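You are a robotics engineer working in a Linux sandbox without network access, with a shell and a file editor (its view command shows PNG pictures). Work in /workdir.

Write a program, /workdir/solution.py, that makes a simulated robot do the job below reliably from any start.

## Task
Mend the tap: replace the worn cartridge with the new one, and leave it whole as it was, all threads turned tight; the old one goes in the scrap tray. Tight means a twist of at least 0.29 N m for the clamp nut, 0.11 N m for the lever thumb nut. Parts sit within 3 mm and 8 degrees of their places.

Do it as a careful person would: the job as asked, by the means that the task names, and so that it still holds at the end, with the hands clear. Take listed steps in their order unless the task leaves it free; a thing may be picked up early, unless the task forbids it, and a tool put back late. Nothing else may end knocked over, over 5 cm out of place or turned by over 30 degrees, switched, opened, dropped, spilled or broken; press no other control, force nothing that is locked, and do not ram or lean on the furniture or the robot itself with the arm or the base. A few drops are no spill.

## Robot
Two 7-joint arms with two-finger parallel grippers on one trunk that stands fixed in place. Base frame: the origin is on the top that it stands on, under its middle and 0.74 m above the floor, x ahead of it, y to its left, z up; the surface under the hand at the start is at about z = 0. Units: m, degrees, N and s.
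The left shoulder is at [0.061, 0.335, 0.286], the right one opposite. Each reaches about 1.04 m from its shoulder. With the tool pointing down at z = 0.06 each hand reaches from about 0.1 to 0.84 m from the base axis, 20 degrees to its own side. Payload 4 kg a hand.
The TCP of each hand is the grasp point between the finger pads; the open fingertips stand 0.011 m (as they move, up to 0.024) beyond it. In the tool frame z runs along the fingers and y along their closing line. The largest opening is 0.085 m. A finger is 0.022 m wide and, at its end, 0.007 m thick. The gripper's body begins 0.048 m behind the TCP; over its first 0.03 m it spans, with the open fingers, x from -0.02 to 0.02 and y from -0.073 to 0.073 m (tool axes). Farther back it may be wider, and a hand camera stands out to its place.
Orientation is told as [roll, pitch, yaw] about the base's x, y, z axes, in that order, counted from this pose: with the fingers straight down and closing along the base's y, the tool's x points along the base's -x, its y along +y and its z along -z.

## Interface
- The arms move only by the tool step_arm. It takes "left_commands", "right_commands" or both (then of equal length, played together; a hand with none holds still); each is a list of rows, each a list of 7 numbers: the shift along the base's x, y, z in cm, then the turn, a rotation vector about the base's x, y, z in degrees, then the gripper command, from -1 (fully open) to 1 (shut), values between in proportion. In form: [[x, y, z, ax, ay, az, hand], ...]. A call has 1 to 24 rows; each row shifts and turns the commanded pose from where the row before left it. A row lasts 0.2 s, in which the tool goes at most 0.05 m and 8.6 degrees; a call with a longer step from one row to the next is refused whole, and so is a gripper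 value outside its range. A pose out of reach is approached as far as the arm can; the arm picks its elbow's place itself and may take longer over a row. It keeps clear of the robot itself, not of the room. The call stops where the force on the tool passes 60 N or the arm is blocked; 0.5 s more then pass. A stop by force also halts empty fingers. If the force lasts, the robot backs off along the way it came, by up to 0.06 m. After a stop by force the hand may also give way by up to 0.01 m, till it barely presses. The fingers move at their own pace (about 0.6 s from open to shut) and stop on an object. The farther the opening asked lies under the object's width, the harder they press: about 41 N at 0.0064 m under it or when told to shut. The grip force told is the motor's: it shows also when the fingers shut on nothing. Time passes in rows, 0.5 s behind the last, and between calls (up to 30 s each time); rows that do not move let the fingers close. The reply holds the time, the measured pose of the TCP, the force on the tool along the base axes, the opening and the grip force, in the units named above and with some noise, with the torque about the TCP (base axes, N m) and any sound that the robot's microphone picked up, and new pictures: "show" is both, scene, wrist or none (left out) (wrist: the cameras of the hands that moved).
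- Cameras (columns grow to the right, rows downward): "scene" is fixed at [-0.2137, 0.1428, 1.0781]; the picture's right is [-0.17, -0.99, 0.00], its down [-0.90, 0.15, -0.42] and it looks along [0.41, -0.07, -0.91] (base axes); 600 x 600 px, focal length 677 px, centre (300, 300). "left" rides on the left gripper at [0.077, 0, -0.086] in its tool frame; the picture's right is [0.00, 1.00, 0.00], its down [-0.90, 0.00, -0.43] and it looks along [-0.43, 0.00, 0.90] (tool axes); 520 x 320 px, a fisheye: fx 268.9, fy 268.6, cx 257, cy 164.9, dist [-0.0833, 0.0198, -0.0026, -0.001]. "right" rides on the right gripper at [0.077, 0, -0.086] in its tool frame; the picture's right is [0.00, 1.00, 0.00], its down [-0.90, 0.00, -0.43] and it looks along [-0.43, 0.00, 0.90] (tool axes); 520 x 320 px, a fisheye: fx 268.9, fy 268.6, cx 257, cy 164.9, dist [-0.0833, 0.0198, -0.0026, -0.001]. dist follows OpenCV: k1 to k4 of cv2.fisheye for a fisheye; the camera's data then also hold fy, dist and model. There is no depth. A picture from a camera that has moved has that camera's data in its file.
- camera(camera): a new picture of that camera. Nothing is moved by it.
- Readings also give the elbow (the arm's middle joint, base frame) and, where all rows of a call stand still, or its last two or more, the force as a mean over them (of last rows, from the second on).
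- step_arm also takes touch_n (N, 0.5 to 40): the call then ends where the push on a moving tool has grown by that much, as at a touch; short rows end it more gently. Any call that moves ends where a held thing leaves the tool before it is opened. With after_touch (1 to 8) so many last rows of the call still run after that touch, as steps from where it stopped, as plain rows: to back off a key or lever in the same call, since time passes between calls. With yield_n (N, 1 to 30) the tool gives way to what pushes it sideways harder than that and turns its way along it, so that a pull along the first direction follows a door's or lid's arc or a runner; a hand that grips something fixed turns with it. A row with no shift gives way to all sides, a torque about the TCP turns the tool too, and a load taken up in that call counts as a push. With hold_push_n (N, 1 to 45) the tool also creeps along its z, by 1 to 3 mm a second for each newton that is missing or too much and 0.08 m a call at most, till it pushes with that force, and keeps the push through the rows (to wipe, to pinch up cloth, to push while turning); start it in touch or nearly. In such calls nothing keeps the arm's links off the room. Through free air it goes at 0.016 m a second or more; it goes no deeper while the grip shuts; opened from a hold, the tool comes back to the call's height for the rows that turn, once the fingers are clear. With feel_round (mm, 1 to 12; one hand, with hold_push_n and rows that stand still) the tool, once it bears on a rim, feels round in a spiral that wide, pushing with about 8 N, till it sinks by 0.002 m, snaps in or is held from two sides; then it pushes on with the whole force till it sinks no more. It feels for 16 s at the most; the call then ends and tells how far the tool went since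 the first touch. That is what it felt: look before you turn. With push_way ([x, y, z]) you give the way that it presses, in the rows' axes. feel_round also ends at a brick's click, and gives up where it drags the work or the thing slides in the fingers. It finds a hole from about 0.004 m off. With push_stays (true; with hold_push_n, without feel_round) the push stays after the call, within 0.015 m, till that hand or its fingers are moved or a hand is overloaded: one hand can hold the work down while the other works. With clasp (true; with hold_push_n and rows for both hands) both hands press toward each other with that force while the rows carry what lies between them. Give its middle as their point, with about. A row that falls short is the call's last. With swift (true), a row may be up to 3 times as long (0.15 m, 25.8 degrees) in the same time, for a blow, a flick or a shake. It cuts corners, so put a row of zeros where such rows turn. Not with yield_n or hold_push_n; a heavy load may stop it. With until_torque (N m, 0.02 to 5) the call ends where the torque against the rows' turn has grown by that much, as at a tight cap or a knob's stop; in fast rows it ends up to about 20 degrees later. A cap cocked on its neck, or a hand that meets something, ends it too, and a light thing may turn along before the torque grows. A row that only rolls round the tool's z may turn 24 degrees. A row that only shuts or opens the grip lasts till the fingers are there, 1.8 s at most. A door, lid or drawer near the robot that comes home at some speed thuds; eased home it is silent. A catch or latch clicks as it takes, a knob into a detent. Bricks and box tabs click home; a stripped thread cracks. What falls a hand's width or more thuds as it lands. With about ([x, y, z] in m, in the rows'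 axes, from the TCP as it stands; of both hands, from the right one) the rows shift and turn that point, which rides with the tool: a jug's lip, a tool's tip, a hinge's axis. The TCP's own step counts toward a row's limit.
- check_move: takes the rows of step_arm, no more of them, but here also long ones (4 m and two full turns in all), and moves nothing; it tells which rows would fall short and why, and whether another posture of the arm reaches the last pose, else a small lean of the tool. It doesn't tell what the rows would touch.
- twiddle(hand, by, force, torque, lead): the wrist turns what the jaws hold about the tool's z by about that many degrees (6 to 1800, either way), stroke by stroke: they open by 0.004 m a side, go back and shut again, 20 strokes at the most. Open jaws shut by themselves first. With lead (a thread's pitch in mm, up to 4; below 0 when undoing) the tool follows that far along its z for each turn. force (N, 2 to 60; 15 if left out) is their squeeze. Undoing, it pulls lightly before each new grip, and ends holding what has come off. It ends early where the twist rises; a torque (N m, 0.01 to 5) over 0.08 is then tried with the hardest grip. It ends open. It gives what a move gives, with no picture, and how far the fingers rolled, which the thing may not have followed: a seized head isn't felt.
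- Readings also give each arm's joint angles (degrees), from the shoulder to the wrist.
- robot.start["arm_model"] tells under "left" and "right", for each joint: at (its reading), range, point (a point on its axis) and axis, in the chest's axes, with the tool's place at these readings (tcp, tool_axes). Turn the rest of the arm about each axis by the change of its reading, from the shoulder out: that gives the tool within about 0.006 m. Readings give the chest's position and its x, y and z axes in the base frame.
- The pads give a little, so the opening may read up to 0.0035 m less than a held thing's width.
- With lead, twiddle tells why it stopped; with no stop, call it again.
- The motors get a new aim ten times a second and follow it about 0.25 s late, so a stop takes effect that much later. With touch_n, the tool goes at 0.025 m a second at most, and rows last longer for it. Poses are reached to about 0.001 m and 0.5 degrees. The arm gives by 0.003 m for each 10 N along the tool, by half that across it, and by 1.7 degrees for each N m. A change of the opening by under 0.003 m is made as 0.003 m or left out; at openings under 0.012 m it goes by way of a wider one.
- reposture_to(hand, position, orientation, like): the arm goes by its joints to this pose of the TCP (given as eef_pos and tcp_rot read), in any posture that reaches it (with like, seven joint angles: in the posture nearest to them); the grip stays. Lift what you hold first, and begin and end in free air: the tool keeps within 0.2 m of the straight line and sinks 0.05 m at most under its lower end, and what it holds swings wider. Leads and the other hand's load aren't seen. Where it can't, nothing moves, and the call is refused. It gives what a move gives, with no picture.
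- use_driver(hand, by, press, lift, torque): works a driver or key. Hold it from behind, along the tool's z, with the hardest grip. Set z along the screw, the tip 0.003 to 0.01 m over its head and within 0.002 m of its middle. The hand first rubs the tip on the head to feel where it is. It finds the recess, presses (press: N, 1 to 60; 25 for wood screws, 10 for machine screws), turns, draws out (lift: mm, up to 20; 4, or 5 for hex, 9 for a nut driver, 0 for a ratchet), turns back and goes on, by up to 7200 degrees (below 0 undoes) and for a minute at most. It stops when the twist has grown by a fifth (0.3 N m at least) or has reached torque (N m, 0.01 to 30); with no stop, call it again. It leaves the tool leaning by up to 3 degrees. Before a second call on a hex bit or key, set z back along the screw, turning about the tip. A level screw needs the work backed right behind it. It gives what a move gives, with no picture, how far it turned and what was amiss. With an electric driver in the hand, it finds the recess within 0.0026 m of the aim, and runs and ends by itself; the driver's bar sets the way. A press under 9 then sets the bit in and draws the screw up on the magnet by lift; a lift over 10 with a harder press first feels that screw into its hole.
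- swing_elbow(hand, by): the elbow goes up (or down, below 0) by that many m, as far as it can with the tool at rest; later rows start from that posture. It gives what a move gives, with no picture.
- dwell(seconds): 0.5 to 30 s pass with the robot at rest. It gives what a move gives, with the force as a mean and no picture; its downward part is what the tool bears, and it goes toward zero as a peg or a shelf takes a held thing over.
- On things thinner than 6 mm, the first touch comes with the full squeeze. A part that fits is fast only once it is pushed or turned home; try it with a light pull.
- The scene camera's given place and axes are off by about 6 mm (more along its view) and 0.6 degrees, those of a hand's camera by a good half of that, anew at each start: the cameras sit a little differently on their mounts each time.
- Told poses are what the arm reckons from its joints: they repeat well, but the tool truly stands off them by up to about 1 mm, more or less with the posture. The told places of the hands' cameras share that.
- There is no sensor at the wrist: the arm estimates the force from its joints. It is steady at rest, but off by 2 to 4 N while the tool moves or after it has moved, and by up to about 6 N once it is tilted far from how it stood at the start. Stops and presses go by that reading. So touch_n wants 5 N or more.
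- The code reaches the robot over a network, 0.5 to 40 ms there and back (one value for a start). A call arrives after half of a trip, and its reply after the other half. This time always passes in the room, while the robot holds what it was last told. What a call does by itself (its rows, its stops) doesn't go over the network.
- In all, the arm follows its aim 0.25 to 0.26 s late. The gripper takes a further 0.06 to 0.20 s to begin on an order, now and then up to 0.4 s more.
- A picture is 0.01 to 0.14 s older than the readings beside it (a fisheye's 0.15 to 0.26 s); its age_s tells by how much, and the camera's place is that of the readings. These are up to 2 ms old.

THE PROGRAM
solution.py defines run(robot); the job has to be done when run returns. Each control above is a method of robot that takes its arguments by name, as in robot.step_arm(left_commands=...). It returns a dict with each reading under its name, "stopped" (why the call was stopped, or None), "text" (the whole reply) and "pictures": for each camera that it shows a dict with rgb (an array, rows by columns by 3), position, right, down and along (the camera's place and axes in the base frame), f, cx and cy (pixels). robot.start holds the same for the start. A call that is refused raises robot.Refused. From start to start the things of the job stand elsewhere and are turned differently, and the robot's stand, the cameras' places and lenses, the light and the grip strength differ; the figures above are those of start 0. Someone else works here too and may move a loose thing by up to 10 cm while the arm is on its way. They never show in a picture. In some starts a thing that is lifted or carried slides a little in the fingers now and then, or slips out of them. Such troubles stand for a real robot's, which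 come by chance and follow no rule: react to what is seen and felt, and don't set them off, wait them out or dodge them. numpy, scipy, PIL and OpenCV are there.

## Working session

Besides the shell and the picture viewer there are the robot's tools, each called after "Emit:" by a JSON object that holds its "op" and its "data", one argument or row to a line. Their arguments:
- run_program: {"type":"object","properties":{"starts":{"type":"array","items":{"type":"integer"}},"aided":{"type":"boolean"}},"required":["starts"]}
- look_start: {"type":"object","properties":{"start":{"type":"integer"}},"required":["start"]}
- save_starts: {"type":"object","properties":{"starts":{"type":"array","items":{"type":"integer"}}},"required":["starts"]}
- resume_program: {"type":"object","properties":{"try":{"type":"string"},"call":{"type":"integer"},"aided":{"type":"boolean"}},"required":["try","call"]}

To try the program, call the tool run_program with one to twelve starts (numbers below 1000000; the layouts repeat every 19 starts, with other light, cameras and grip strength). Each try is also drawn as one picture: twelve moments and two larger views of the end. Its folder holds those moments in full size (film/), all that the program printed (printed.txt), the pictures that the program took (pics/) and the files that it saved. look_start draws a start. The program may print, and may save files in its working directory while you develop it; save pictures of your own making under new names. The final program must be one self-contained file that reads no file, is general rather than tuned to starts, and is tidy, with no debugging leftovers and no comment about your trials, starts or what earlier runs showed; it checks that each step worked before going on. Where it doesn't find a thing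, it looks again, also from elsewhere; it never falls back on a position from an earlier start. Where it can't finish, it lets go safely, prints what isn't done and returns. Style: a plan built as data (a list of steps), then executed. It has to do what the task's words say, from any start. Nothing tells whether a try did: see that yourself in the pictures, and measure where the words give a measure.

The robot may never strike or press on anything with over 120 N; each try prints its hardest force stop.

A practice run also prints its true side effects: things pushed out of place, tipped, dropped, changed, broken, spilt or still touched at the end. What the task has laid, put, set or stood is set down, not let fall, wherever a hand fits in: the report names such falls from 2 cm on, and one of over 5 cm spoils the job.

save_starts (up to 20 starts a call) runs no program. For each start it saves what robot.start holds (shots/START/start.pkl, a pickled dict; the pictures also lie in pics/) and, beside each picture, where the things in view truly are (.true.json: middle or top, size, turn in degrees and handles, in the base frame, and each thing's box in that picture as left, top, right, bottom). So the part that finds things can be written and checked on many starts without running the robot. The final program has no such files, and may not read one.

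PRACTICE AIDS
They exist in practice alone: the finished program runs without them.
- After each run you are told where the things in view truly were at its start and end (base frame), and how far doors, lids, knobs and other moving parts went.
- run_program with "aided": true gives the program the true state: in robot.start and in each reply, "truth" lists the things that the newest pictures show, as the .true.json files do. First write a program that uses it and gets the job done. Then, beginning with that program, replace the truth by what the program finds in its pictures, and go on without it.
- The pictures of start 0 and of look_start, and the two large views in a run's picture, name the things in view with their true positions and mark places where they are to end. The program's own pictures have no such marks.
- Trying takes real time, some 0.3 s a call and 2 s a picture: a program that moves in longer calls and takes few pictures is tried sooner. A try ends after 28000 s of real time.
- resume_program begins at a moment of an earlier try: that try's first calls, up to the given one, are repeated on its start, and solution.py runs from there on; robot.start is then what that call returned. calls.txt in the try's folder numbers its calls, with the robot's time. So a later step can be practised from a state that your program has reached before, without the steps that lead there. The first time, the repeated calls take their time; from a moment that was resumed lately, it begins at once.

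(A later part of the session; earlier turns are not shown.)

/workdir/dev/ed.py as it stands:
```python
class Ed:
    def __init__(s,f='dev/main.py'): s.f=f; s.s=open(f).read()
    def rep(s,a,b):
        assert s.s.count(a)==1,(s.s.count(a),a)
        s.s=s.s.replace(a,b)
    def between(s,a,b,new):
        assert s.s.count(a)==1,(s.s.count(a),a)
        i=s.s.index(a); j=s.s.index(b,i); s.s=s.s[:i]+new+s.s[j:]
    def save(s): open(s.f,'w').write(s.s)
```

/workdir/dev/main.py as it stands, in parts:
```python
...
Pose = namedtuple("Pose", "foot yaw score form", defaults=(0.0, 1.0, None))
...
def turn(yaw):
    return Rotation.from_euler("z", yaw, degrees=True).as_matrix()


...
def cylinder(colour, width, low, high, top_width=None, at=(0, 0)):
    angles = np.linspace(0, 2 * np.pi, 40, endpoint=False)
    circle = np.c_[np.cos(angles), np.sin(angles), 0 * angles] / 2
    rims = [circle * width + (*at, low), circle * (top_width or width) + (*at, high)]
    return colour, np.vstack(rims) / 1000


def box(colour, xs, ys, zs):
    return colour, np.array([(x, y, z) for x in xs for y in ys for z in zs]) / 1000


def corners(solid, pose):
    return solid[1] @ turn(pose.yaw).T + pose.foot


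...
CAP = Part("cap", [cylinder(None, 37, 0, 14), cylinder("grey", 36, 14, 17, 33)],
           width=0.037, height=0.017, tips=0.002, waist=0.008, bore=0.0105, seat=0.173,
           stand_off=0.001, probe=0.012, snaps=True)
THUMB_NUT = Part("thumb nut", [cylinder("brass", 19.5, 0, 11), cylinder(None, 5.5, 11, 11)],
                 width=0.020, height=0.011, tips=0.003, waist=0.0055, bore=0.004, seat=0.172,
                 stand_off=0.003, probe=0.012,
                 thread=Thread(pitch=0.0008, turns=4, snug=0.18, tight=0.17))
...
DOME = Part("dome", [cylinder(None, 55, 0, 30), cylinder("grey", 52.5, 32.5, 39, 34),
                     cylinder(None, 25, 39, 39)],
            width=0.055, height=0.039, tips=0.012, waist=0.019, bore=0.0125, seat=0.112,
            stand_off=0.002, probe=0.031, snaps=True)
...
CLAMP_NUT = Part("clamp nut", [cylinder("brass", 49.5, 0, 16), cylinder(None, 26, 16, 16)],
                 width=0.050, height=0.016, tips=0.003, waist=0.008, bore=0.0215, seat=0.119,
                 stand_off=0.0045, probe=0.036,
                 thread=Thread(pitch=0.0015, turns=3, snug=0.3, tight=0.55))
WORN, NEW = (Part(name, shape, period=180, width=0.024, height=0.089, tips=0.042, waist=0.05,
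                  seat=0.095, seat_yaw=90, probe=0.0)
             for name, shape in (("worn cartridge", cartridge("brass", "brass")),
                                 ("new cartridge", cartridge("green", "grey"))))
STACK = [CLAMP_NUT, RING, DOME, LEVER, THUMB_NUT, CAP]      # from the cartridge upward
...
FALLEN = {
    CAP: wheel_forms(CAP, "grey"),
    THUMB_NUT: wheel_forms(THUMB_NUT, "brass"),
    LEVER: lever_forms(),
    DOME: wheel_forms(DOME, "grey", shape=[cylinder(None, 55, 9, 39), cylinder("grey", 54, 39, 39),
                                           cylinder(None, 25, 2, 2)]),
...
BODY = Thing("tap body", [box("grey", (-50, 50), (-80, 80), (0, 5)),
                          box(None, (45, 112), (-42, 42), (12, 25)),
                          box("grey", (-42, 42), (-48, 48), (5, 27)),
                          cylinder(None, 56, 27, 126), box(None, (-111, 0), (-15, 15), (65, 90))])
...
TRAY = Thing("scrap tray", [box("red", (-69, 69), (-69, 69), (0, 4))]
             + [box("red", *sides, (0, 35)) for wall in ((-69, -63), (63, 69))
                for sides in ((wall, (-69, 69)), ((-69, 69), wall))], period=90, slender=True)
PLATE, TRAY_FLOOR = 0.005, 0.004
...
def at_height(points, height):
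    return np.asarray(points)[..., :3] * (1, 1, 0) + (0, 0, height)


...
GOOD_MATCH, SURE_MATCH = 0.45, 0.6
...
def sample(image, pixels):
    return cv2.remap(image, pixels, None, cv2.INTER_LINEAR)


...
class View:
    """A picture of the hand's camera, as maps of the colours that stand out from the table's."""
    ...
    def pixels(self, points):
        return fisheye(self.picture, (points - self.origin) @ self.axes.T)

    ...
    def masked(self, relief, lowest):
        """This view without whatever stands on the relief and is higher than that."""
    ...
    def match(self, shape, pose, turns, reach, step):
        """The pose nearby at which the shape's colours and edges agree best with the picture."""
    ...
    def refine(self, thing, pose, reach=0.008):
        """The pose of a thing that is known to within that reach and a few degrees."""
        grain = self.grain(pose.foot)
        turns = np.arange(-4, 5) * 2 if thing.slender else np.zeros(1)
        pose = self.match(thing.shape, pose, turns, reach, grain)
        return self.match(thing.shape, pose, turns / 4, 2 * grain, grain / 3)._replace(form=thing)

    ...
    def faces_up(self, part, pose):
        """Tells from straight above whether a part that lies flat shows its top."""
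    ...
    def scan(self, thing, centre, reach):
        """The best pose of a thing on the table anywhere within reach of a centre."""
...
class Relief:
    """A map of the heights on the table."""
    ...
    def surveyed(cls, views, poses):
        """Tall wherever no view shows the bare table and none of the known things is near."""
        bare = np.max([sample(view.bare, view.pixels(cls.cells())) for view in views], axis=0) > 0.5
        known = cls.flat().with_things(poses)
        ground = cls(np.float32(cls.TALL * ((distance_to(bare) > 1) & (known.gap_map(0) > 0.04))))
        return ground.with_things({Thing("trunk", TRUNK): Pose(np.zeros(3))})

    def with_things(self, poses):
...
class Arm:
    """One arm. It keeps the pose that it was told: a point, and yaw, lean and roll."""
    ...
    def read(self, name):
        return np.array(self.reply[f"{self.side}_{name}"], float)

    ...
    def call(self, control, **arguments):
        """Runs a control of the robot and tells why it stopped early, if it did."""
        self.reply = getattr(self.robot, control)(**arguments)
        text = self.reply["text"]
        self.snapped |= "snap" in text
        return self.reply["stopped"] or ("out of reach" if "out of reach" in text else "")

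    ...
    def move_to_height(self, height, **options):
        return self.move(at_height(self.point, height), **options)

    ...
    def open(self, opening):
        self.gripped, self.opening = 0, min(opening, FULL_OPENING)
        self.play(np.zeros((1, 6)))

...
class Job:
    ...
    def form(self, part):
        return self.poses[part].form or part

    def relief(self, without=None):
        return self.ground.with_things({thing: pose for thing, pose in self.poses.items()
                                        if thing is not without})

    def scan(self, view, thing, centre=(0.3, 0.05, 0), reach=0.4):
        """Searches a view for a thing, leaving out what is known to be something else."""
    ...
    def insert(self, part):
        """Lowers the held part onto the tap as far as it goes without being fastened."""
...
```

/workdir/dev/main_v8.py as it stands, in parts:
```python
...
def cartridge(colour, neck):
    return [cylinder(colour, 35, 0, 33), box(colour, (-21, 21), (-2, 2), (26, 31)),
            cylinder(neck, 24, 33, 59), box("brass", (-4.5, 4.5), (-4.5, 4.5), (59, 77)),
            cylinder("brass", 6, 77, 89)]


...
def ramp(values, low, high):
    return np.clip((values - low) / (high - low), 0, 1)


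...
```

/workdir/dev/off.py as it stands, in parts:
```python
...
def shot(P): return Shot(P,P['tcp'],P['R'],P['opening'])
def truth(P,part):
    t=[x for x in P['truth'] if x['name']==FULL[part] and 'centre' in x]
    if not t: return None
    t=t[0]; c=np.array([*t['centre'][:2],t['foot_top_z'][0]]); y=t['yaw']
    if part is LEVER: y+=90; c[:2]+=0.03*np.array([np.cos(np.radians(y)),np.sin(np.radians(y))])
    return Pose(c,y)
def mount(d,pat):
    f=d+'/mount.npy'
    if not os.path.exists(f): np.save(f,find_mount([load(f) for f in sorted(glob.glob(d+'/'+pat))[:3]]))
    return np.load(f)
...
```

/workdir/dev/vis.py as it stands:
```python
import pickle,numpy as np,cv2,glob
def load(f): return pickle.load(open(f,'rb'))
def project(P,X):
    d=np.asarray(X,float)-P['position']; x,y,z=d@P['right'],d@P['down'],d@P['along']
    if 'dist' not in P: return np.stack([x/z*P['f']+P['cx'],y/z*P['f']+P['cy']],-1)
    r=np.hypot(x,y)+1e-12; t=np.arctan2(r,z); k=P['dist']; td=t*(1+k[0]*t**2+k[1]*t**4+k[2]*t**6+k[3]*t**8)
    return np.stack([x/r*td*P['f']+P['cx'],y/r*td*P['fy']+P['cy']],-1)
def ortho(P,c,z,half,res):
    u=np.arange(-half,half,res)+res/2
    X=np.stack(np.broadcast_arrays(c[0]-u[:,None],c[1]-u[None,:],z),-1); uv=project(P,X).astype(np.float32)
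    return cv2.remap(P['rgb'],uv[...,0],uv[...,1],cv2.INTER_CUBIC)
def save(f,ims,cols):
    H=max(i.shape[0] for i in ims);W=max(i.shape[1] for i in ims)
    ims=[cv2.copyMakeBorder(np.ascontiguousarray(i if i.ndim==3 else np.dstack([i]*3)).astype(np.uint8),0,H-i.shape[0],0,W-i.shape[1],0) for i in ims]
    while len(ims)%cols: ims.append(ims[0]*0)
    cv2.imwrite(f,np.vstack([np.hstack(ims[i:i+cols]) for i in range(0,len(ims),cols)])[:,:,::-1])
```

View /workdir/dev/a.png

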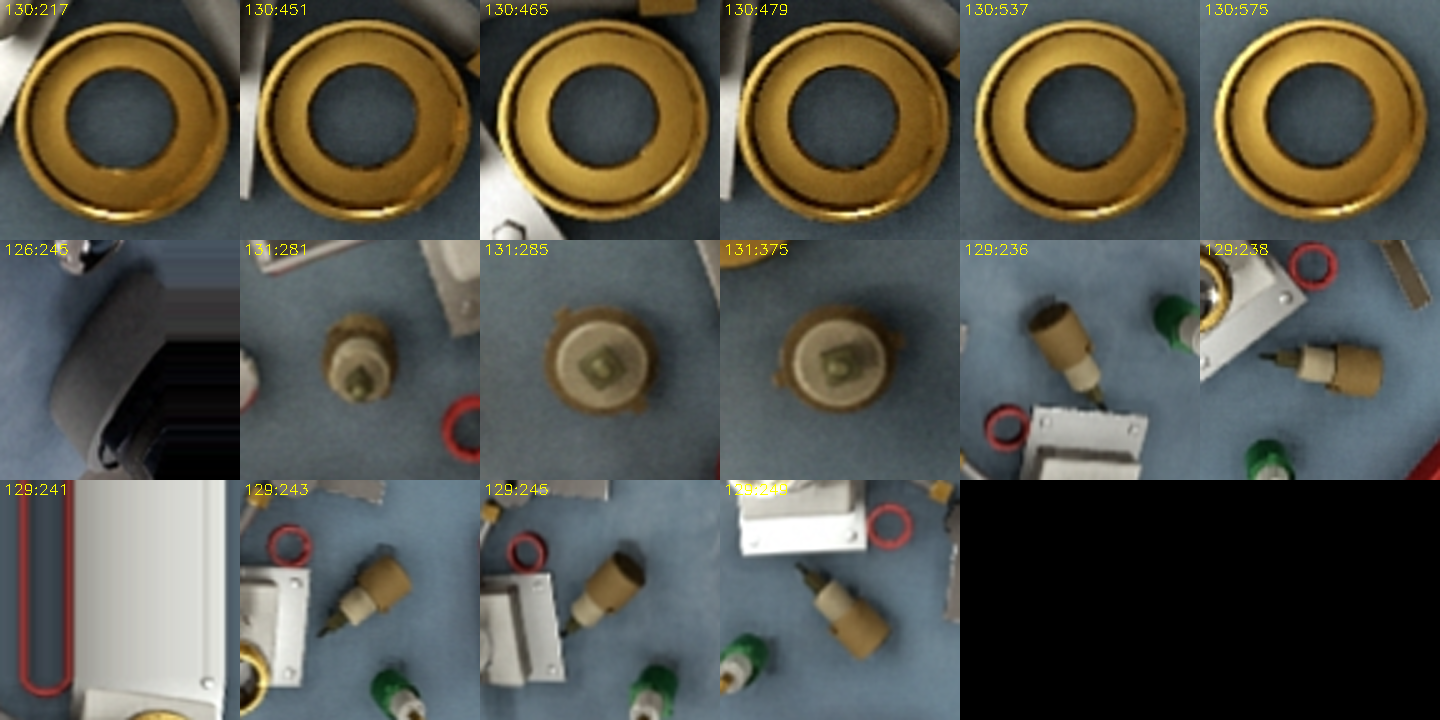

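```bash
cd /workdir && cat > dev/f1.py <<'E'
import sys,re,pickle; sys.path.insert(0,'dev')
from off import *
rows=[]
for d in sorted(glob.glob('runs/03[0-9]_*')):
    if not os.path.exists(d+'/log.txt'): continue
    for l in open(d+'/log.txt'):
        m=re.match(r'   NOTE (\D+) (\d\.\d+) (up|inv) \[ *(\S+) +(\S+) +(\S+?) *\] (\S+) err \[ *(\S+) +(\S+).*tilt (\d+).*@examine (\d+)',l)
        if not m: continue
        part={p.name:p for p in STACK}.get(m[1])
        if part not in (CAP,THUMB_NUT,DOME,CLAMP_NUT) or np.hypot(float(m[8]),float(m[9]))>12: continue
        tilt=int(m[10])
        if 20<tilt<160: continue
        f=glob.glob(f'{d}/{int(m[11]):03d}_*.pkl')
        if not f: continue
        rows.append((part.name,tilt>90,m[3],d,f[0],np.array([float(m[4]),float(m[5]),float(m[6])])/1000))
pickle.dump(rows,open('dev/faces.pk','wb'))
import collections
print(collections.Counter((r[0],r[1],r[2]) for r in rows))
P={p.name:p for p in STACK}
for name,inv,said,d,f,foot in sorted(rows,key=lambda r:r[:2]):
    part=P[name]; v=View(shot(load(f)),mount(d,'00*_survey.pkl')); pose=v.refine(part,Pose(foot))
    scales=np.arange(0.7,1.21,0.05) if part is CLAMP_NUT else np.arange(0.6,1.45,0.08)
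    rims=np.array([corners(cylinder(None,2000*part.bore*s,0,0),pose) for s in scales])+(0,0,part.height)
    pr=sample(v.shades,v.pixels(rims)).mean(axis=2)
    r2=np.array([corners(cylinder(None,2000*part.bore*s,0,0),pose) for s in (0.89,1.11)])+(0,0,part.height)
    a,b=sample(v.shades,v.pixels(r2)).mean(axis=2)
    m=np.median(pr,axis=1)
    print(name[:5],'INV' if inv else 'up ',d[-3:],f.split('/')[-1][:3],'%.2f'%np.median(abs(a-b)),' '.join('%5.2f'%x for x in m-m[0]))
E
python dev/f1.py
```

```text
Counter({('thumb nut', False, 'up'): 23, ('dome', False, 'up'): 14, ('clamp nut', False, 'up'): 12, ('clamp nut', True, 'up'): 10, ('cap', False, 'up'): 7, ('thumb nut', True, 'inv'): 4, ('clamp nut', True, 'inv'): 3, ('dome', True, 'inv'): 3, ('cap', True, 'inv'): 2})
cap up  103 657 0.06  0.00  0.01  0.03  0.03  0.04  0.05  0.06  0.07  0.05  0.07  0.14
cap up  114 032 0.07  0.00  0.03  0.05  0.06  0.10  0.12  0.15  0.15  0.17  0.17  0.20
cap up  114 860 0.06  0.00  0.05  0.08  0.11  0.11  0.12  0.17  0.18  0.17  0.17  0.24
cap up  118 032 0.03  0.00  0.04  0.10  0.12  0.17  0.20  0.22  0.22  0.23  0.24  0.26
cap up  122 702 0.02  0.00 -0.01 -0.04 -0.06 -0.11 -0.14 -0.19 -0.25 -0.31 -0.34 -0.35
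cap up  122 768 0.04  0.00 -0.00 -0.03 -0.07 -0.15 -0.19 -0.23 -0.27 -0.28 -0.32 -0.27
cap up  124 034 0.06  0.00  0.01  0.02  0.02  0.02  0.04  0.06  0.07  0.09  0.09  0.07
cap INV 103 032 0.66  0.00 -0.04 -0.09 -0.16 -0.09  0.28  0.54  0.44  0.31  0.30  0.31
cap INV 103 579 0.72  0.00 -0.05 -0.12 -0.21 -0.11  0.31  0.57  0.45  0.37  0.36  0.36
clamp up  100 422 0.05  0.00  0.00  0.01  0.02  0.01  0.02  0.02  0.03  0.04 -0.22 -0.28
clamp up  107 298 0.04  0.00 -0.00 -0.01 -0.02 -0.03 -0.03 -0.04 -0.04 -0.02 -0.35 -0.33
clamp up  100 362 0.05  0.00 -0.03 -0.07 -0.11 -0.14 -0.17 -0.21 -0.23 -0.21 -0.54 -0.60
clamp up  107 415 0.03  0.00 -0.01 -0.01 -0.02 -0.02 -0.02 -0.04 -0.03 -0.02 -0.34 -0.33
clamp up  109 336 0.07  0.00 -0.00 -0.01  0.01  0.02  0.03  0.02  0.03  0.08 -0.27 -0.30
clamp up  110 301 0.06  0.00 -0.00 -0.02 -0.03 -0.04 -0.04 -0.07 -0.05 -0.07 -0.32 -0.53
clamp up  111 357 0.09  0.00 -0.01 -0.03 -0.03 -0.04 -0.05 -0.06 -0.06 -0.06 -0.44 -0.42
clamp up  113 360 0.08  0.00 -0.01 -0.02 -0.03 -0.04 -0.05 -0.05 -0.05 -0.05 -0.45 -0.57
clamp up  114 402 0.06  0.00 -0.00  0.00  0.01  0.01  0.01  0.02  0.03  0.05 -0.09 -0.15
clamp up  305 299 0.03  0.00 -0.01 -0.01 -0.01 -0.00 -0.00 -0.01  0.01 -0.00 -0.03 -0.03
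clamp up  125 463 0.02  0.00 -0.01 -0.01 -0.02 -0.01 -0.02 -0.04 -0.04 -0.03 -0.33 -0.37
clamp up  126 245 0.04  0.00 -0.03 -0.05 -0.04 -0.06 -0.08 -0.09 -0.09 -0.05 -0.54 -0.64
clamp INV 100 360 0.27  0.00 -0.06 -0.14 -0.19 -0.25 -0.44 -0.49  0.03  0.12 -0.18 -0.35
clamp INV 107 338 0.22  0.00 -0.03 -0.06 -0.14 -0.23 -0.43 -0.67  0.05  0.06 -0.18 -0.20
clamp INV 130 217 0.21  0.00 -0.03 -0.07 -0.16 -0.18 -0.37 -0.74  0.02  0.14 -0.39 -0.48
clamp INV 130 451 0.19  0.00 -0.02 -0.10 -0.16 -0.21 -0.42 -0.76 -0.05  0.09 -0.43 -0.57
clamp INV 130 465 0.12  0.00 -0.03 -0.07 -0.11 -0.12 -0.40 -1.00 -0.31  0.04 -0.55 -0.86
clamp INV 130 479 0.16  0.00 -0.03 -0.10 -0.15 -0.19 -0.41 -0.72 -0.10  0.04 -0.43 -0.57
clamp INV 130 537 0.15  0.00 -0.05 -0.10 -0.14 -0.15 -0.35 -0.87 -0.18  0.08 -0.37 -0.32
clamp INV 130 575 0.14  0.00 -0.03 -0.08 -0.12 -0.15 -0.39 -0.87 -0.12  0.12 -0.38 -0.32
clamp INV 130 612 0.11  0.00 -0.04 -0.06 -0.13 -0.14 -0.26 -0.77 -0.16  0.10 -0.32 -0.32
clamp INV 130 649 0.13  0.00 -0.06 -0.11 -0.13 -0.15 -0.44 -1.02 -0.16  0.07 -0.36 -0.38
clamp INV 130 686 0.10  0.00 -0.04 -0.09 -0.14 -0.14 -0.45 -0.92 -0.18  0.05 -0.39 -0.36
clamp INV 130 724 0.11  0.00 -0.02 -0.06 -0.10 -0.09 -0.40 -0.91 -0.14  0.06 -0.33 -0.31
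clamp INV 130 761 0.17  0.00 -0.03 -0.08 -0.11 -0.17 -0.37 -0.86 -0.10  0.08 -0.34 -0.35
dome up  102 483 1.53  0.00  0.00  0.01  0.00  0.02  0.77  1.53  1.57  1.62  1.65  1.74
dome up  102 570 1.70  0.00 -0.02  0.00 -0.02 -0.02  0.83  1.59  1.59  1.61  1.68  1.76
dome up  103 377 1.14  0.00 -0.08 -0.18 -0.28  0.33  0.91  1.12  1.21  1.29  1.31  1.38
dome up  103 465 1.33  0.00 -0.06 -0.08 -0.12  0.49  1.27  1.65  1.72  1.70  1.78  1.83
dome up  110 500 1.41  0.00  0.04  0.05  0.04  0.25  1.13  1.54  1.59  1.66  1.72  1.77
dome up  101 141 1.51  0.00  0.01  0.02 -0.02  0.07  1.07  1.52  1.67  1.68  1.70  1.71
dome up  102 141 1.17  0.00 -0.03 -0.12 -0.22 -0.39  0.19  0.74  0.85  0.91  0.96  0.97
dome up  103 418 1.26  0.00 -0.02 -0.01 -0.02  0.74  1.43  1.68  1.72  1.73  1.77  1.81
dome up  105 523 1.48  0.00  0.01  0.01 -0.01  0.22  0.97  1.44  1.60  1.65  1.73  1.80
dome up  107 539 1.23  0.00 -0.01  0.02  0.01 -0.07  0.87  1.45  1.50  1.58  1.52  1.66
dome up  111 456 1.14  0.00  0.04  0.07  0.12  0.08  0.74  1.27  1.37  1.35  1.33  1.39
dome up  116 677 1.22  0.00 -0.03 -0.03  0.01  0.51  1.21  1.50  1.60  1.63  1.76  1.82
dome up  119 505 1.39  0.00  0.03  0.03  0.02  0.01  0.83  1.61  1.66  1.71  1.70  1.70
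dome up  127 526 1.21  0.00  0.05  0.09  0.10  0.07  0.80  1.36  1.43  1.47  1.50  1.49
dome INV 102 418 0.17  0.00  0.07  0.09  0.17  0.31  0.31  0.49  0.52  0.46  0.37  0.28
dome INV 116 147 0.11  0.00  0.03  0.21  0.45  0.45  0.47  0.54  0.56  0.52  0.47  0.43
dome INV 116 599 0.11  0.00  0.04  0.18  0.40  0.49  0.53  0.58  0.63  0.60  0.56  0.50
thumb up  102 110 0.02  0.00  0.37  0.66  0.78  0.80  0.80  0.79  0.78  0.78  0.78  0.79
thumb up  104 114 0.03  0.00  0.42  0.73  0.87  0.88  0.86  0.84  0.83  0.83  0.83  0.84
thumb up  110 117 0.03  0.00  0.16  0.28  0.36  0.39  0.40  0.40  0.39  0.39  0.39  0.40
thumb up  100 114 0.03  0.00  0.16  0.32  0.37  0.38  0.36  0.35  0.34  0.34  0.33  0.33
thumb up  100 534 0.03  0.00  0.23  0.36  0.49  0.51  0.50  0.49  0.48  0.47  0.47  0.48
thumb up  100 548 0.04  0.00  0.18  0.31  0.38  0.43  0.41  0.40  0.39  0.39  0.39  0.39
thumb up  100 562 0.04  0.00  0.26  0.52  0.62  0.64  0.62  0.62  0.61  0.60  0.60  0.60
thumb up  100 578 0.02  0.00  0.25  0.42  0.52  0.54  0.53  0.53  0.52  0.51  0.51  0.52
thumb up  100 592 0.03  0.00  0.27  0.43  0.54  0.55  0.54  0.53  0.52  0.51  0.51  0.51
thumb up  100 606 0.03  0.00  0.27  0.50  0.64  0.64  0.63  0.61  0.60  0.59  0.59  0.59
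thumb up  100 642 0.02  0.00  0.40  0.67  0.78  0.82  0.81  0.81  0.80  0.79  0.79  0.79
thumb up  104 115 0.03  0.00  0.43  0.75  0.90  0.94  0.92  0.90  0.89  0.89  0.89  0.88
thumb up  105 116 0.03  0.00  0.26  0.44  0.55  0.60  0.62  0.62  0.61  0.61  0.61  0.61
thumb up  105 725 0.03  0.00  0.22  0.36  0.43  0.49  0.53  0.53  0.53  0.52  0.52  0.52
thumb up  105 739 0.02  0.00  0.28  0.45  0.54  0.59  0.62  0.62  0.61  0.61  0.60  0.60
thumb up  105 813 0.02  0.00  0.28  0.48  0.59  0.62  0.63  0.63  0.62  0.62  0.62  0.62
thumb up  110 117 0.02  0.00  0.17  0.31  0.39  0.42  0.42  0.41  0.41  0.40  0.40  0.41
thumb up  110 630 0.02  0.00  0.26  0.44  0.52  0.57  0.58  0.58  0.57  0.57  0.57  0.58
thumb up  113 125 0.03  0.00  0.28  0.47  0.55  0.56  0.55  0.54  0.53  0.53  0.53  0.53
thumb up  114 758 0.02  0.00  0.20  0.36  0.45  0.50  0.51  0.50  0.49  0.49  0.48  0.48
thumb up  116 116 0.05  0.00  0.20  0.35  0.44  0.50  0.52  0.53  0.53  0.52  0.52  0.52
thumb up  119 787 0.03  0.00  0.49  0.82  0.97  0.97  0.97  0.96  0.95  0.94  0.94  0.93
thumb up  127 789 0.03  0.00  0.41  0.76  0.89  0.92  0.92  0.90  0.88  0.88  0.88  0.86
thumb INV 100 114 0.50  0.00  0.15  0.38  0.64  0.90  1.13  1.28  1.32  1.32  1.31  1.31
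thumb INV 106 116 0.46  0.00  0.15  0.46  0.78  1.05  1.24  1.35  1.42  1.42  1.42  1.41
thumb INV 127 116 0.50  0.00  0.14  0.46  0.71  1.05  1.27  1.40  1.44  1.45  1.45  1.44
thumb INV 127 711 0.47  0.00  0.24  0.51  0.86  1.18  1.41  1.53  1.55  1.54  1.53  1.53
```

```bash
cd /workdir && cat > dev/w1.py <<'E'
import sys,re,pickle; sys.path.insert(0,'dev')
from off import *
rows=[]
for d in sorted(glob.glob('runs/03[3469]_*')):
    if not os.path.exists(d+'/log.txt'): continue
    m=mount(d,'00*_survey.pkl'); seen=set()
    for f in sorted(glob.glob(d+'/*.pkl')):
        P=load(f); t=[x for x in P['truth'] or [] if x['name']=='worn cartridge' and 'centre' in x]
        if not t: continue
        t=t[0]; c=np.array(t['centre'])
        if c[2]>0.06 or c[2]<0 or P['tcp'][2]<0.15 or (5<t['tilt']<85): continue
        if P['opening']<0.03: continue
        k=(tuple(np.round(c,2)),tuple(np.round(P['tcp']*20)))
        if k in seen: continue
        seen.add(k)
        v=View(shot(P),m)
        if sample(v.clear,v.pixels((c+box(None,(-30,30),(-30,30),[0])[1])[None])).min()<1: continue
        rows.append((d,f,c,t['yaw'],t['tilt']))
pickle.dump(rows,open('dev/worn.pk','wb')); print(len(rows),sum(r[4]>45 for r in rows))
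import collections
print(collections.Counter((r[0][-7:],r[4]>45) for r in rows))
print([x for x in load(rows[0][1])['truth'] if x['name']=='worn cartridge'])
E
python dev/w1.py
```

```text
219 26
Counter({('tart128', False): 20, ('tart110', False): 19, ('tart109', False): 14, ('tart100', False): 13, ('tart119', False): 12, ('tart118', False): 11, ('tart127', False): 11, ('tart107', False): 10, ('tart108', False): 9, ('tart116', False): 9, ('tart125', False): 9, ('tart102', False): 8, ('tart103', False): 8, ('tart129', True): 8, ('tart104', False): 7, ('tart122', False): 7, ('tart124', False): 7, ('tart126', False): 7, ('tart104', True): 6, ('tart105', False): 5, ('tart111', False): 4, ('tart101', True): 3, ('tart125', True): 3, ('tart128', True): 3, ('tart130', False): 3, ('tart124', True): 1, ('tart127', True): 1, ('tart130', True): 1})
[{'name': 'worn cartridge', 'centre': [0.332, -0.014, 0.048], 'size': [0.042, 0.035, 0.088], 'yaw': -100.0, 'tilt': 0, 'foot_top_z': [0.004, 0.093]}]
```

```bash
cd /workdir && cat > dev/e42.py <<'E'
import sys; sys.path.insert(0,'dev')
from ed import Ed
e=Ed()
e.between('''        rims = np.array([corners(cylinder(None, 2000''','''    def scan(self, thing, centre, reach):''','''        rims = np.array([corners(cylinder(None, 2000 * part.bore * scale, 0, 0), pose)
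                         for scale in np.linspace(0.89, 1.11, 7)]) + (0, 0, part.height)
        contrast = np.ptp(np.median(sample(self.shades, self.pixels(rims)).mean(axis=2), axis=1))
        return contrast > 0.6 if part is DOME else contrast < 0.25

''')
e.save()
E
python dev/e42.py; cat > dev/f2.py <<'E'
import sys,pickle,collections; sys.path.insert(0,'dev')
from off import *
P={p.name:p for p in STACK}; D=collections.defaultdict(list)
for name,inv,said,d,f,foot in pickle.load(open('dev/faces.pk','rb')):
    part=P[name]; v=View(shot(load(f)),mount(d,'00*_survey.pkl')); pose=v.refine(part,Pose(foot))
    rims=np.array([corners(cylinder(None,2000*part.bore*s,0,0),pose) for s in np.linspace(.89,1.11,7)])+(0,0,part.height)
    D[name,inv].append((round(float(np.ptp(np.median(sample(v.shades,v.pixels(rims)).mean(axis=2),axis=1))),2),v.faces_up(part,pose)!=inv))
for k,v in sorted(D.items()): print(k,len(v),min(v)[0],max(v)[0],'all right' if all(x[1] for x in v) else 'WRONG')
E
python dev/f2.py
cat > dev/w2.py <<'E'
import sys,pickle; sys.path.insert(0,'dev')
from off import *
rows=pickle.load(open('dev/worn.pk','rb')); SIDE=FALLEN[WORN][0]
def uv(v):
    rgb=np.float32(v.picture['rgb']); logs=np.log(cv2.GaussianBlur(rgb,(0,0),0.7)+10)
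    u,w=logs[...,0]-logs[...,1],logs[...,2]-logs[...,1]; m=np.s_[20:200,60:-60]; cold=(w-u)[m]
    t=(cold>=np.median(cold))&(np.abs(u+w)[m]<0.3)
    return np.dstack([u-np.median(u[m][t]),w-np.median(w[m][t]),logs[...,1]])
for d,f,c,yaw,tilt in rows:
    if tilt<45: continue
    v=View(shot(load(f)),mount(d,'00*_survey.pkl')); p=v.scan(SIDE,c,0); U=uv(v)
    pts=np.array([(-33,0,35),(-8,0,29),(2,0,29),(17,0,22),(32,0,20)])/1000@turn(p.yaw).T+p.foot
    s=sample(U,v.pixels(pts[None]))[0]
    print(d[-3:],f.split('/')[-1][:3],'%.2f'%p.score,'e%2.0f'%(1000*np.linalg.norm((p.foot-c)[:2])),'d%.2f'%np.linalg.norm(v.origin-c),' | '.join('%5.2f %5.2f'%tuple(x[:2]) for x in s))
E
python dev/w2.py
```

```text
('cap', False) 7 0.03 0.13 all right
('cap', True) 2 0.74 0.75 all right
('clamp nut', False) 12 0.02 0.1 all right
('clamp nut', True) 13 0.69 1.08 all right
('dome', False) 14 1.16 1.69 all right
('dome', True) 3 0.09 0.24 all right
('thumb nut', False) 23 0.01 0.07 all right
('thumb nut', True) 4 0.42 0.49 all right
101 258 0.55 e 4 d0.66  0.28 -0.36 |  0.19 -0.21 |  0.17 -0.17 |  0.14 -0.19 |  0.11 -0.08
101 260 0.56 e 4 d0.69  0.29 -0.38 |  0.20 -0.23 |  0.18 -0.19 |  0.16 -0.24 |  0.09 -0.10
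104 247 0.66 e 9 d0.36  0.38 -0.55 |  0.26 -0.33 |  0.27 -0.34 |  0.29 -0.54 |  0.13 -0.24
104 255 0.51 e 3 d0.57  0.35 -0.51 |  0.23 -0.27 |  0.23 -0.28 |  0.18 -0.34 |  0.07 -0.02
101 101 0.67 e 7 d0.34  0.37 -0.58 |  0.24 -0.33 |  0.24 -0.32 |  0.21 -0.52 |  0.09 -0.25
104 237 0.65 e 8 d0.34  0.39 -0.57 |  0.26 -0.35 |  0.25 -0.34 |  0.22 -0.51 |  0.13 -0.32
104 245 0.63 e 8 d0.33  0.37 -0.57 |  0.25 -0.34 |  0.25 -0.33 |  0.21 -0.53 |  0.11 -0.27
104 297 0.54 e 8 d0.49  0.35 -0.54 |  0.24 -0.31 |  0.23 -0.30 |  0.22 -0.43 |  0.95 -0.33
104 317 0.65 e 1 d0.33  0.37 -0.58 |  0.25 -0.34 |  0.25 -0.31 |  0.37 -0.51 |  0.92 -0.58
124 264 0.63 e 5 d0.32  0.37 -0.58 |  0.25 -0.34 |  0.24 -0.33 |  0.22 -0.49 |  0.11 -0.22
125 224 0.68 e 6 d0.36  0.38 -0.63 |  0.26 -0.37 |  0.25 -0.35 |  0.20 -0.52 |  0.13 -0.28
125 244 0.61 e 6 d0.32  0.36 -0.56 |  0.24 -0.31 |  0.23 -0.31 |  0.20 -0.49 |  0.17 -0.30
125 293 0.65 e 6 d0.32  0.37 -0.61 |  0.24 -0.31 |  0.23 -0.32 |  0.21 -0.47 |  0.12 -0.31
127 279 0.64 e 4 d0.33  0.37 -0.58 |  0.25 -0.33 |  0.24 -0.32 |  0.21 -0.57 |  0.14 -0.36
128 240 0.62 e11 d0.52  0.36 -0.59 |  0.23 -0.35 |  0.22 -0.32 |  0.21 -0.41 |  0.20 -0.23
128 252 0.54 e 9 d0.63  0.39 -0.60 |  0.26 -0.35 |  0.25 -0.31 |  0.21 -0.37 |  0.21 -0.23
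128 284 0.60 e 4 d0.33  0.34 -0.56 |  0.22 -0.32 |  0.21 -0.30 |  0.17 -0.48 |  0.09 -0.19
129 234 0.67 e 7 d0.42  0.36 -0.55 |  0.24 -0.31 |  0.23 -0.31 |  0.21 -0.44 |  0.19 -0.32
129 236 0.64 e 7 d0.48  0.34 -0.53 |  0.23 -0.31 |  0.21 -0.31 |  0.22 -0.50 |  0.04 -0.11
129 238 0.60 e 9 d0.48  0.36 -0.57 |  0.25 -0.33 |  0.24 -0.32 |  0.20 -0.47 |  0.01 -0.10
129 243 0.60 e 9 d0.54  0.36 -0.57 |  0.24 -0.33 |  0.23 -0.32 |  0.18 -0.47 |  0.03 -0.10
129 245 0.64 e 9 d0.53  0.36 -0.56 |  0.24 -0.32 |  0.24 -0.31 |  0.20 -0.51 |  0.02 -0.08
129 249 0.62 e 6 d0.51  0.35 -0.55 |  0.24 -0.32 |  0.24 -0.33 |  0.20 -0.47 |  0.04 -0.10
129 258 0.55 e 7 d0.37  0.37 -0.58 |  0.24 -0.33 |  0.24 -0.32 |  0.21 -0.52 |  0.09 -0.21
129 350 0.56 e 6 d0.37  0.37 -0.60 |  0.24 -0.35 |  0.24 -0.33 |  0.21 -0.54 |  0.06 -0.16
130 326 0.65 e 5 d0.32  0.40 -0.59 |  0.27 -0.35 |  0.27 -0.35 |  0.25 -0.56 |  0.15 -0.40
```

```bash
cd /workdir && grep -n "NOTE\|DROP\|release<set_down\|AXIS" runs/039_start129/log.txt | cut -c1-150 | head -24; cat > dev/w3.py <<'E'
import sys,pickle; sys.path.insert(0,'dev')
from off import *
d='runs/039_start129'; m=mount(d,'00*_survey.pkl')
fs=sorted(glob.glob(d+'/0*.pkl'))[:7]; Ps=[load(f) for f in fs]; views=[View(shot(P),m) for P in Ps]
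t=lambda p:[x for x in (truth(P,p) for P in Ps) if x][0]
j=Job(None); j.poses={BODY:Pose(at_height(t(DOME).foot,0),0),TRAY:t(TRAY),NEW:t(NEW)}
j.ground=Relief.surveyed(views,j.poses)
ims=[]
for n in (234,236,238,243):
    P=load(glob.glob(f'{d}/{n}_*.pkl')[0]); v=View(shot(P),m)
    for p in STACK:
        x=truth(P,p)
        if x: j.poses[p]=x
    j.poses[WORN]=Pose(np.array([.25,0,0])); j.doubtful={WORN}
    pose=j.scan(v,WORN); print(n,pose.foot,pose.score,pose.form is WORN)
    vm=v.masked(j.relief(without=WORN),PLATE+0.001)
    print('   at place',vm.scan(FALLEN[WORN][0],np.array([.252,-.039,0]),0)[:3])
    ims.append(np.uint8(P['rgb']*(0.3+0.7*vm.clear[...,None])))
save('dev/a.png',ims,2)
E
python dev/w3.py
```

```text
12:   NOTE tap 0.73 up [223.2  85.1   0. ] 0.0  @search 9
19:   NOTE scrap tray 0.85 up [ 268.2 -241.     0. ] 14.0 err [-2.8 -2.   0. ] 0.0 tilt 0  @search 15
20:   NOTE new cartridge 0.71 up [171.7 -85.3   0. ] 0.0 err [-2.3 -3.3  0. ] -50.0 tilt 0  @search 15
21:   AXIS [225.2  80.1   0. ] -0.5 [0.225, 0.08, 0.131] mount [ 76.8   3.1 -87.4   0. ]
33:27 open<release<set_down t102 p 179.8 230.4 24.5 r 0.1 0.0 -90.0 F -0 -0 0 T 0.22 o 52.1 g0 q7 -9 q5 30 q6 54 ey -0.02 
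44:   AXIS [225.5  80.    0. ] -0.5 [0.225, 0.08, 0.131] mount [ 76.8   3.1 -87.4   0. ]
119:111 open<release<set_down t230 p 259.6 219.9 28.0 r 0.0 -0.2 -89.9 F -1 -1 -1 T 0.29 o 34.7 g0 q7 -11 q5 50 q6 64 ey -0.06 
130:   DROP lever [296.  -9. 250.] 121
136:   NOTE lever 0.77 inv [351.7  20.2   0. ] 82.0 err [-1.5 -1.5  0. ] -180.0 tilt 180 MOVED @locate 126
140:   NOTE lever 0.85 inv [352.8  21.    0. ] 82.0 err [-0.3 -0.7  0. ] -180.0 tilt 180  @examine 130
153:143 open<release<set_down t291 p 330.7 189.7 31.8 r -0.1 0.2 -89.9 F 0 -0 -1 T 0.31 o 69.8 g0 q7 23 q5 7 q6 52 ey -0.04 
166:156 open<release<set_down t313 p 270.9 -49.8 25.3 r -0.1 0.2 -89.9 F 1 -0 -1 T 0.35 o 48.7 g0 q7 32 q5 6 q6 20 ey -0.15 
226:216 open<release<set_down t408 p 470.1 -289.9 24.3 r 0.1 0.2 -134.9 F -0 -1 0 T 0.09 o 65.7 g0 q7 34 q5 6 q6 28 ey -0.32 
238:   NOTE scrap tray 0.79 up [ 270.2 -239.     0. ] 14.0 err [-0.8 -0.   0. ] 0.0 tilt 0  @scrap 227
241:   DROP worn cartridge [ 268. -239.  250.] 229
234 [ 0.25 -0.03  0.  ] 0.6670836 False
   at place (array([ 0.25, -0.03,  0.  ]), np.float64(131.0), np.float32(0.66617143))
236 [ 0.36 -0.21  0.  ] 0.18048212 False
   at place (array([0., 0., 0.]), 0.0, 0)
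238 [ 0.24 -0.03  0.  ] 0.60118246 False
   at place (array([ 0.24, -0.03,  0.  ]), np.float64(132.0), np.float32(0.59851))
243 [ 0.25 -0.03  0.  ] 0.60543 False
   at place (array([ 0.25, -0.03,  0.  ]), np.float64(131.5), np.float32(0.6046197))
```

View /workdir/dev/a.png

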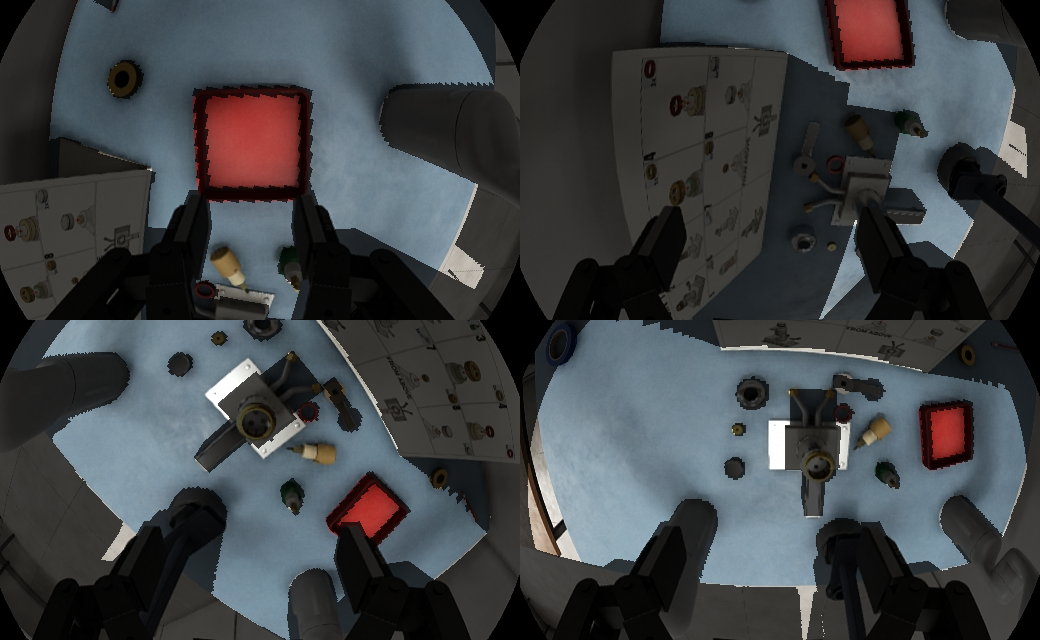

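```bash
cd /workdir && cat > dev/e43.py <<'E'
import sys; sys.path.insert(0,'dev')
from ed import Ed
e=Ed()
e.rep('''        self.colours = {"red": red, "green": green, "brass": brass, "grey": grey}
''','''        tan = ramp(u - v, 0.35, 0.55) * (1 - red) * (1 - green)
        self.colours = {"red": red, "green": green, "brass": brass, "grey": grey, "tan": tan}
''')
e.between('def cartridge(','@dataclass(eq=False)\nclass Thing','''def cartridge(body, neck, stem):
    return [cylinder(body, 35, 0, 33), box(body, (-21, 21), (-2, 2), (26, 31)),
            cylinder(neck, 24, 33, 59), box(stem, (-4.5, 4.5), (-4.5, 4.5), (59, 77)),
            cylinder(stem, 6, 77, 89)]


''')
e.rep('cartridge("brass", "brass")','cartridge("tan", "tan", "tan")')
e.rep('cartridge("green", "grey")','cartridge("green", "grey", "brass")')
e.save()
E
python dev/e43.py; cat > dev/w4.py <<'E'
import sys,pickle; sys.path.insert(0,'dev')
from off import *
import main_v8 as O
rows=pickle.load(open('dev/worn.pk','rb')); R=[]
for d,f,c,yaw,tilt in rows:
    P=load(f); m=mount(d,'00*_survey.pkl'); out=[]
    for X in (O,M):
        v=X.View(shot(P),m); foot=np.r_[c[:2],max(c[2]-(0.044 if tilt<45 else 0.018),0)]
        up=v.refine(X.WORN,X.Pose(foot),reach=0.02 if tilt<45 else 0.04)
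        side=v.scan(X.FALLEN[X.WORN][0],foot,0) if tilt>45 or len(R)%4==0 else X.Pose(foot,0,np.nan)
        t,w=(up,side) if tilt<45 else (side,up)
        out+=[t.score,w.score,1000*np.linalg.norm((t.foot-c)[:2])]
    R.append([tilt>45,foot[2]>0.002,np.linalg.norm(v.origin-c)]+out)
R=np.array(R); pickle.dump(R,open('dev/w4.pk','wb'))
for lying in (0,1):
  for tray in (0,1):
    for a,b in ((0,.3),(.3,.45),(.45,1)):
        r=R[(R[:,0]==lying)&(R[:,1]==tray)&(R[:,2]>=a)&(R[:,2]<b)]
        if len(r): print('lying' if lying else 'up','tray' if tray else 'table',a,len(r),*[f'| true {np.percentile(r[:,k],[0,10,50])} lead {np.nanmin(np.r_[r[:,k]-r[:,k+1],9]):.2f} err {np.median(r[:,k+2]):.1f}' for k in (3,6)])
E
time python dev/w4.py
```

```text
up table 0 10 | true [0.42 0.45 0.5 ] lead 0.21 err 1.0 | true [0.64 0.67 0.69] lead 0.30 err 1.1
up table 0.3 7 | true [0.44 0.47 0.51] lead 0.27 err 1.4 | true [0.65 0.68 0.71] lead 0.31 err 1.4
up table 0.45 4 | true [0.37 0.38 0.42] lead 0.18 err 3.2 | true [0.58 0.59 0.61] lead 0.24 err 3.2
up tray 0 26 | true [0.45 0.54 0.57] lead 0.14 err 1.2 | true [0.61 0.69 0.72] lead 0.17 err 1.2
up tray 0.3 95 | true [0.4  0.52 0.6 ] lead -0.01 err 1.7 | true [0.55 0.62 0.7 ] lead 0.02 err 1.7
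up tray 0.45 51 | true [0.44 0.49 0.54] lead 0.01 err 2.6 | true [0.52 0.58 0.65] lead 0.05 err 2.5
lying table 0.3 14 | true [0.55 0.57 0.65] lead 0.07 err 6.2 | true [0.65 0.67 0.74] lead 0.21 err 6.4
lying table 0.45 10 | true [0.51 0.54 0.6 ] lead 0.02 err 7.7 | true [0.64 0.65 0.71] lead 0.12 err 7.4
lying tray 0.3 1 | true [0.65 0.65 0.65] lead 0.20 err 1.0 | true [0.72 0.72 0.72] lead 0.30 err 1.0
lying tray 0.45 1 | true [0.54 0.54 0.54] lead 0.15 err 8.3 | true [0.54 0.54 0.54] lead 0.17 err 8.3
real	0m33.913s
user	0m33.872s
sys	0m0.196s
```

```bash
cd /workdir && cat > dev/e44.py <<'E'
import sys; sys.path.insert(0,'dev')
from ed import Ed
e=Ed()
e.rep('''    def relief(self, without=None):
        return self.ground.with_things({thing: pose for thing, pose in self.poses.items()
                                        if thing is not without})
''','''    def relief(self, without=()):
        return self.ground.with_things({thing: pose for thing, pose in self.poses.items()
                                        if thing not in without})

    def knocked_away(self, view):
        """The loose parts that a view does not show at their places."""
        return [part for part in FALLEN if part not in self.mounted
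                and view.refine(self.form(part), self.poses[part]).score < GOOD_MATCH / 2]
''')
e.rep('''        relief = self.relief(without=thing)
        chrome''','''        fallen = thing in self.doubtful
        relief = self.relief(without=[thing, *(self.knocked_away(view) if fallen else ())])
        chrome''')
e.rep('forms = [thing, *FALLEN[thing]] if thing in self.doubtful else [thing]','forms = [thing, *FALLEN[thing]] if fallen else [thing]')
e.s=e.s.replace('without=part)','without=[part])')
e.save()
E
python dev/e44.py; grep -n "without" dev/main.py; awk 'length>100{print FNR": "length}' dev/main.py; sed -n 360,372p runs/039_start131/calls.txt
cat dev/main.py > solution.py; cat >> solution.py <<'E'

def run(robot):
    arm=Arm(robot,'right')
    def rep(w): print(w,arm.read('joint angles'),arm.read('eef_pos'),arm.read('tcp_rot'),arm.read('elbow'),arm.reply['t'])
    rep('start'); print([ (j['range']) for j in robot.start.get('arm_model',{}).get('right',{}).get('joints',[])] if 'arm_model' in robot.start else None)
    arm.move_to_height(0.4); rep('up')
    try:
        r=arm.call('reposture_to',hand='right',position=[0.37,-0.05,0.45],orientation=[0,0,180],like=[41,15,0,62,0,103,-41]); print(r,arm.reply['text'][-300:]); rep('after')
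    except robot.Refused as e: print('refused',e)
E
```

```text
396:        """This view without whatever stands on the relief and is higher than that."""
757:    def relief(self, without=()):
759:                                        if thing not in without})
769:        relief = self.relief(without=[thing, *(self.knocked_away(view) if fallen else ())])
907:        pose, form, relief = self.poses[part], self.form(part), self.relief(without=[part])
934:        form, relief, options = self.form(part), self.relief(without=[part]), []
957:        tray, relief, options = self.poses[TRAY], self.relief(without=[part]), []
1189:        """Lowers the held part onto the tap as far as it goes without being fastened."""
360 666.6 s swing_elbow
361 667.9 s step_arm
362 669.2 s step_arm
363 674.3 s step_arm
364 675.4 s step_arm
365 676.3 s step_arm
366 677.9 s step_arm
367 678.5 s check_move
368 680.5 s swing_elbow
369 682.1 s step_arm
370 683.6 s step_arm
371 684.7 s step_arm
372 687.5 s check_move
```

Emit:
{"op": "resume_program", "data": {
  "try": "runs/039_start131",
  "call": 366,
  "aided": true
}}

```text
start 131: the program ran to its end; ended at 685 s after 2 calls; force stops 0; side effects: none; picture: runs/040_start131/film.png
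truly, at the start (base frame, m): new cartridge middle [0.338, 0.065, 0.044], turned 109.0 degrees; tap lever middle [0.295, 0.23, 0.163], turned -90.0 degrees; tap dome middle [0.325, 0.23, 0.131], turned -90.0 degrees; lever cap middle [0.325, 0.23, 0.181], turned -90.0 degrees; scrap tray top [0.185, 0.007, 0.004], turned -113.0 degrees; leaflet middle [0.551, 0.136, 0.133], turned -104.0 degrees; scrap tray middle [0.185, 0.007, 0.018], turned -113.0 degrees
truly, at the end (base frame, m): 
start [158.8 -44.8  92.2 103.   45.2 102.6  -1.5] [ 0.3725 -0.2405  0.2506] [   0.   -23.3 -105. ] [ 0.3359 -0.4241  0.589 ] 677.9
[]
up [158.4 -26.4 100.1  81.8  34.2 114.9  21.3] [ 0.3728 -0.2405  0.4002] [   0.   -23.4 -105. ] [ 0.233 -0.385  0.666] 679.3
 , -1.9, -0.4]
right_ft_torque: [0.23, -0.3, 0.19]
right_opening: 0.0851
right_grasp_force: 0.1
right_joint angles: [41.5, 15.2, -0.4, 62.2, 0.0, 102.4, -41.9]
right_elbow: [0.1462, -0.2609, 0.6921]
chest position: [-0.0, 0.0001, 0.2856]
chest axes: [[1.0, 0.0, 0.0], [0.0, 1.0, 0.0], [0.0, 0.0, 1.0]]
after [ 41.5  15.2  -0.4  62.2   0.  102.4 -41.9] [ 0.3701 -0.05    0.4504] [-1.0e-01  0.0e+00 -1.8e+02] [ 0.1462 -0.2609  0.6921] 685.2
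```

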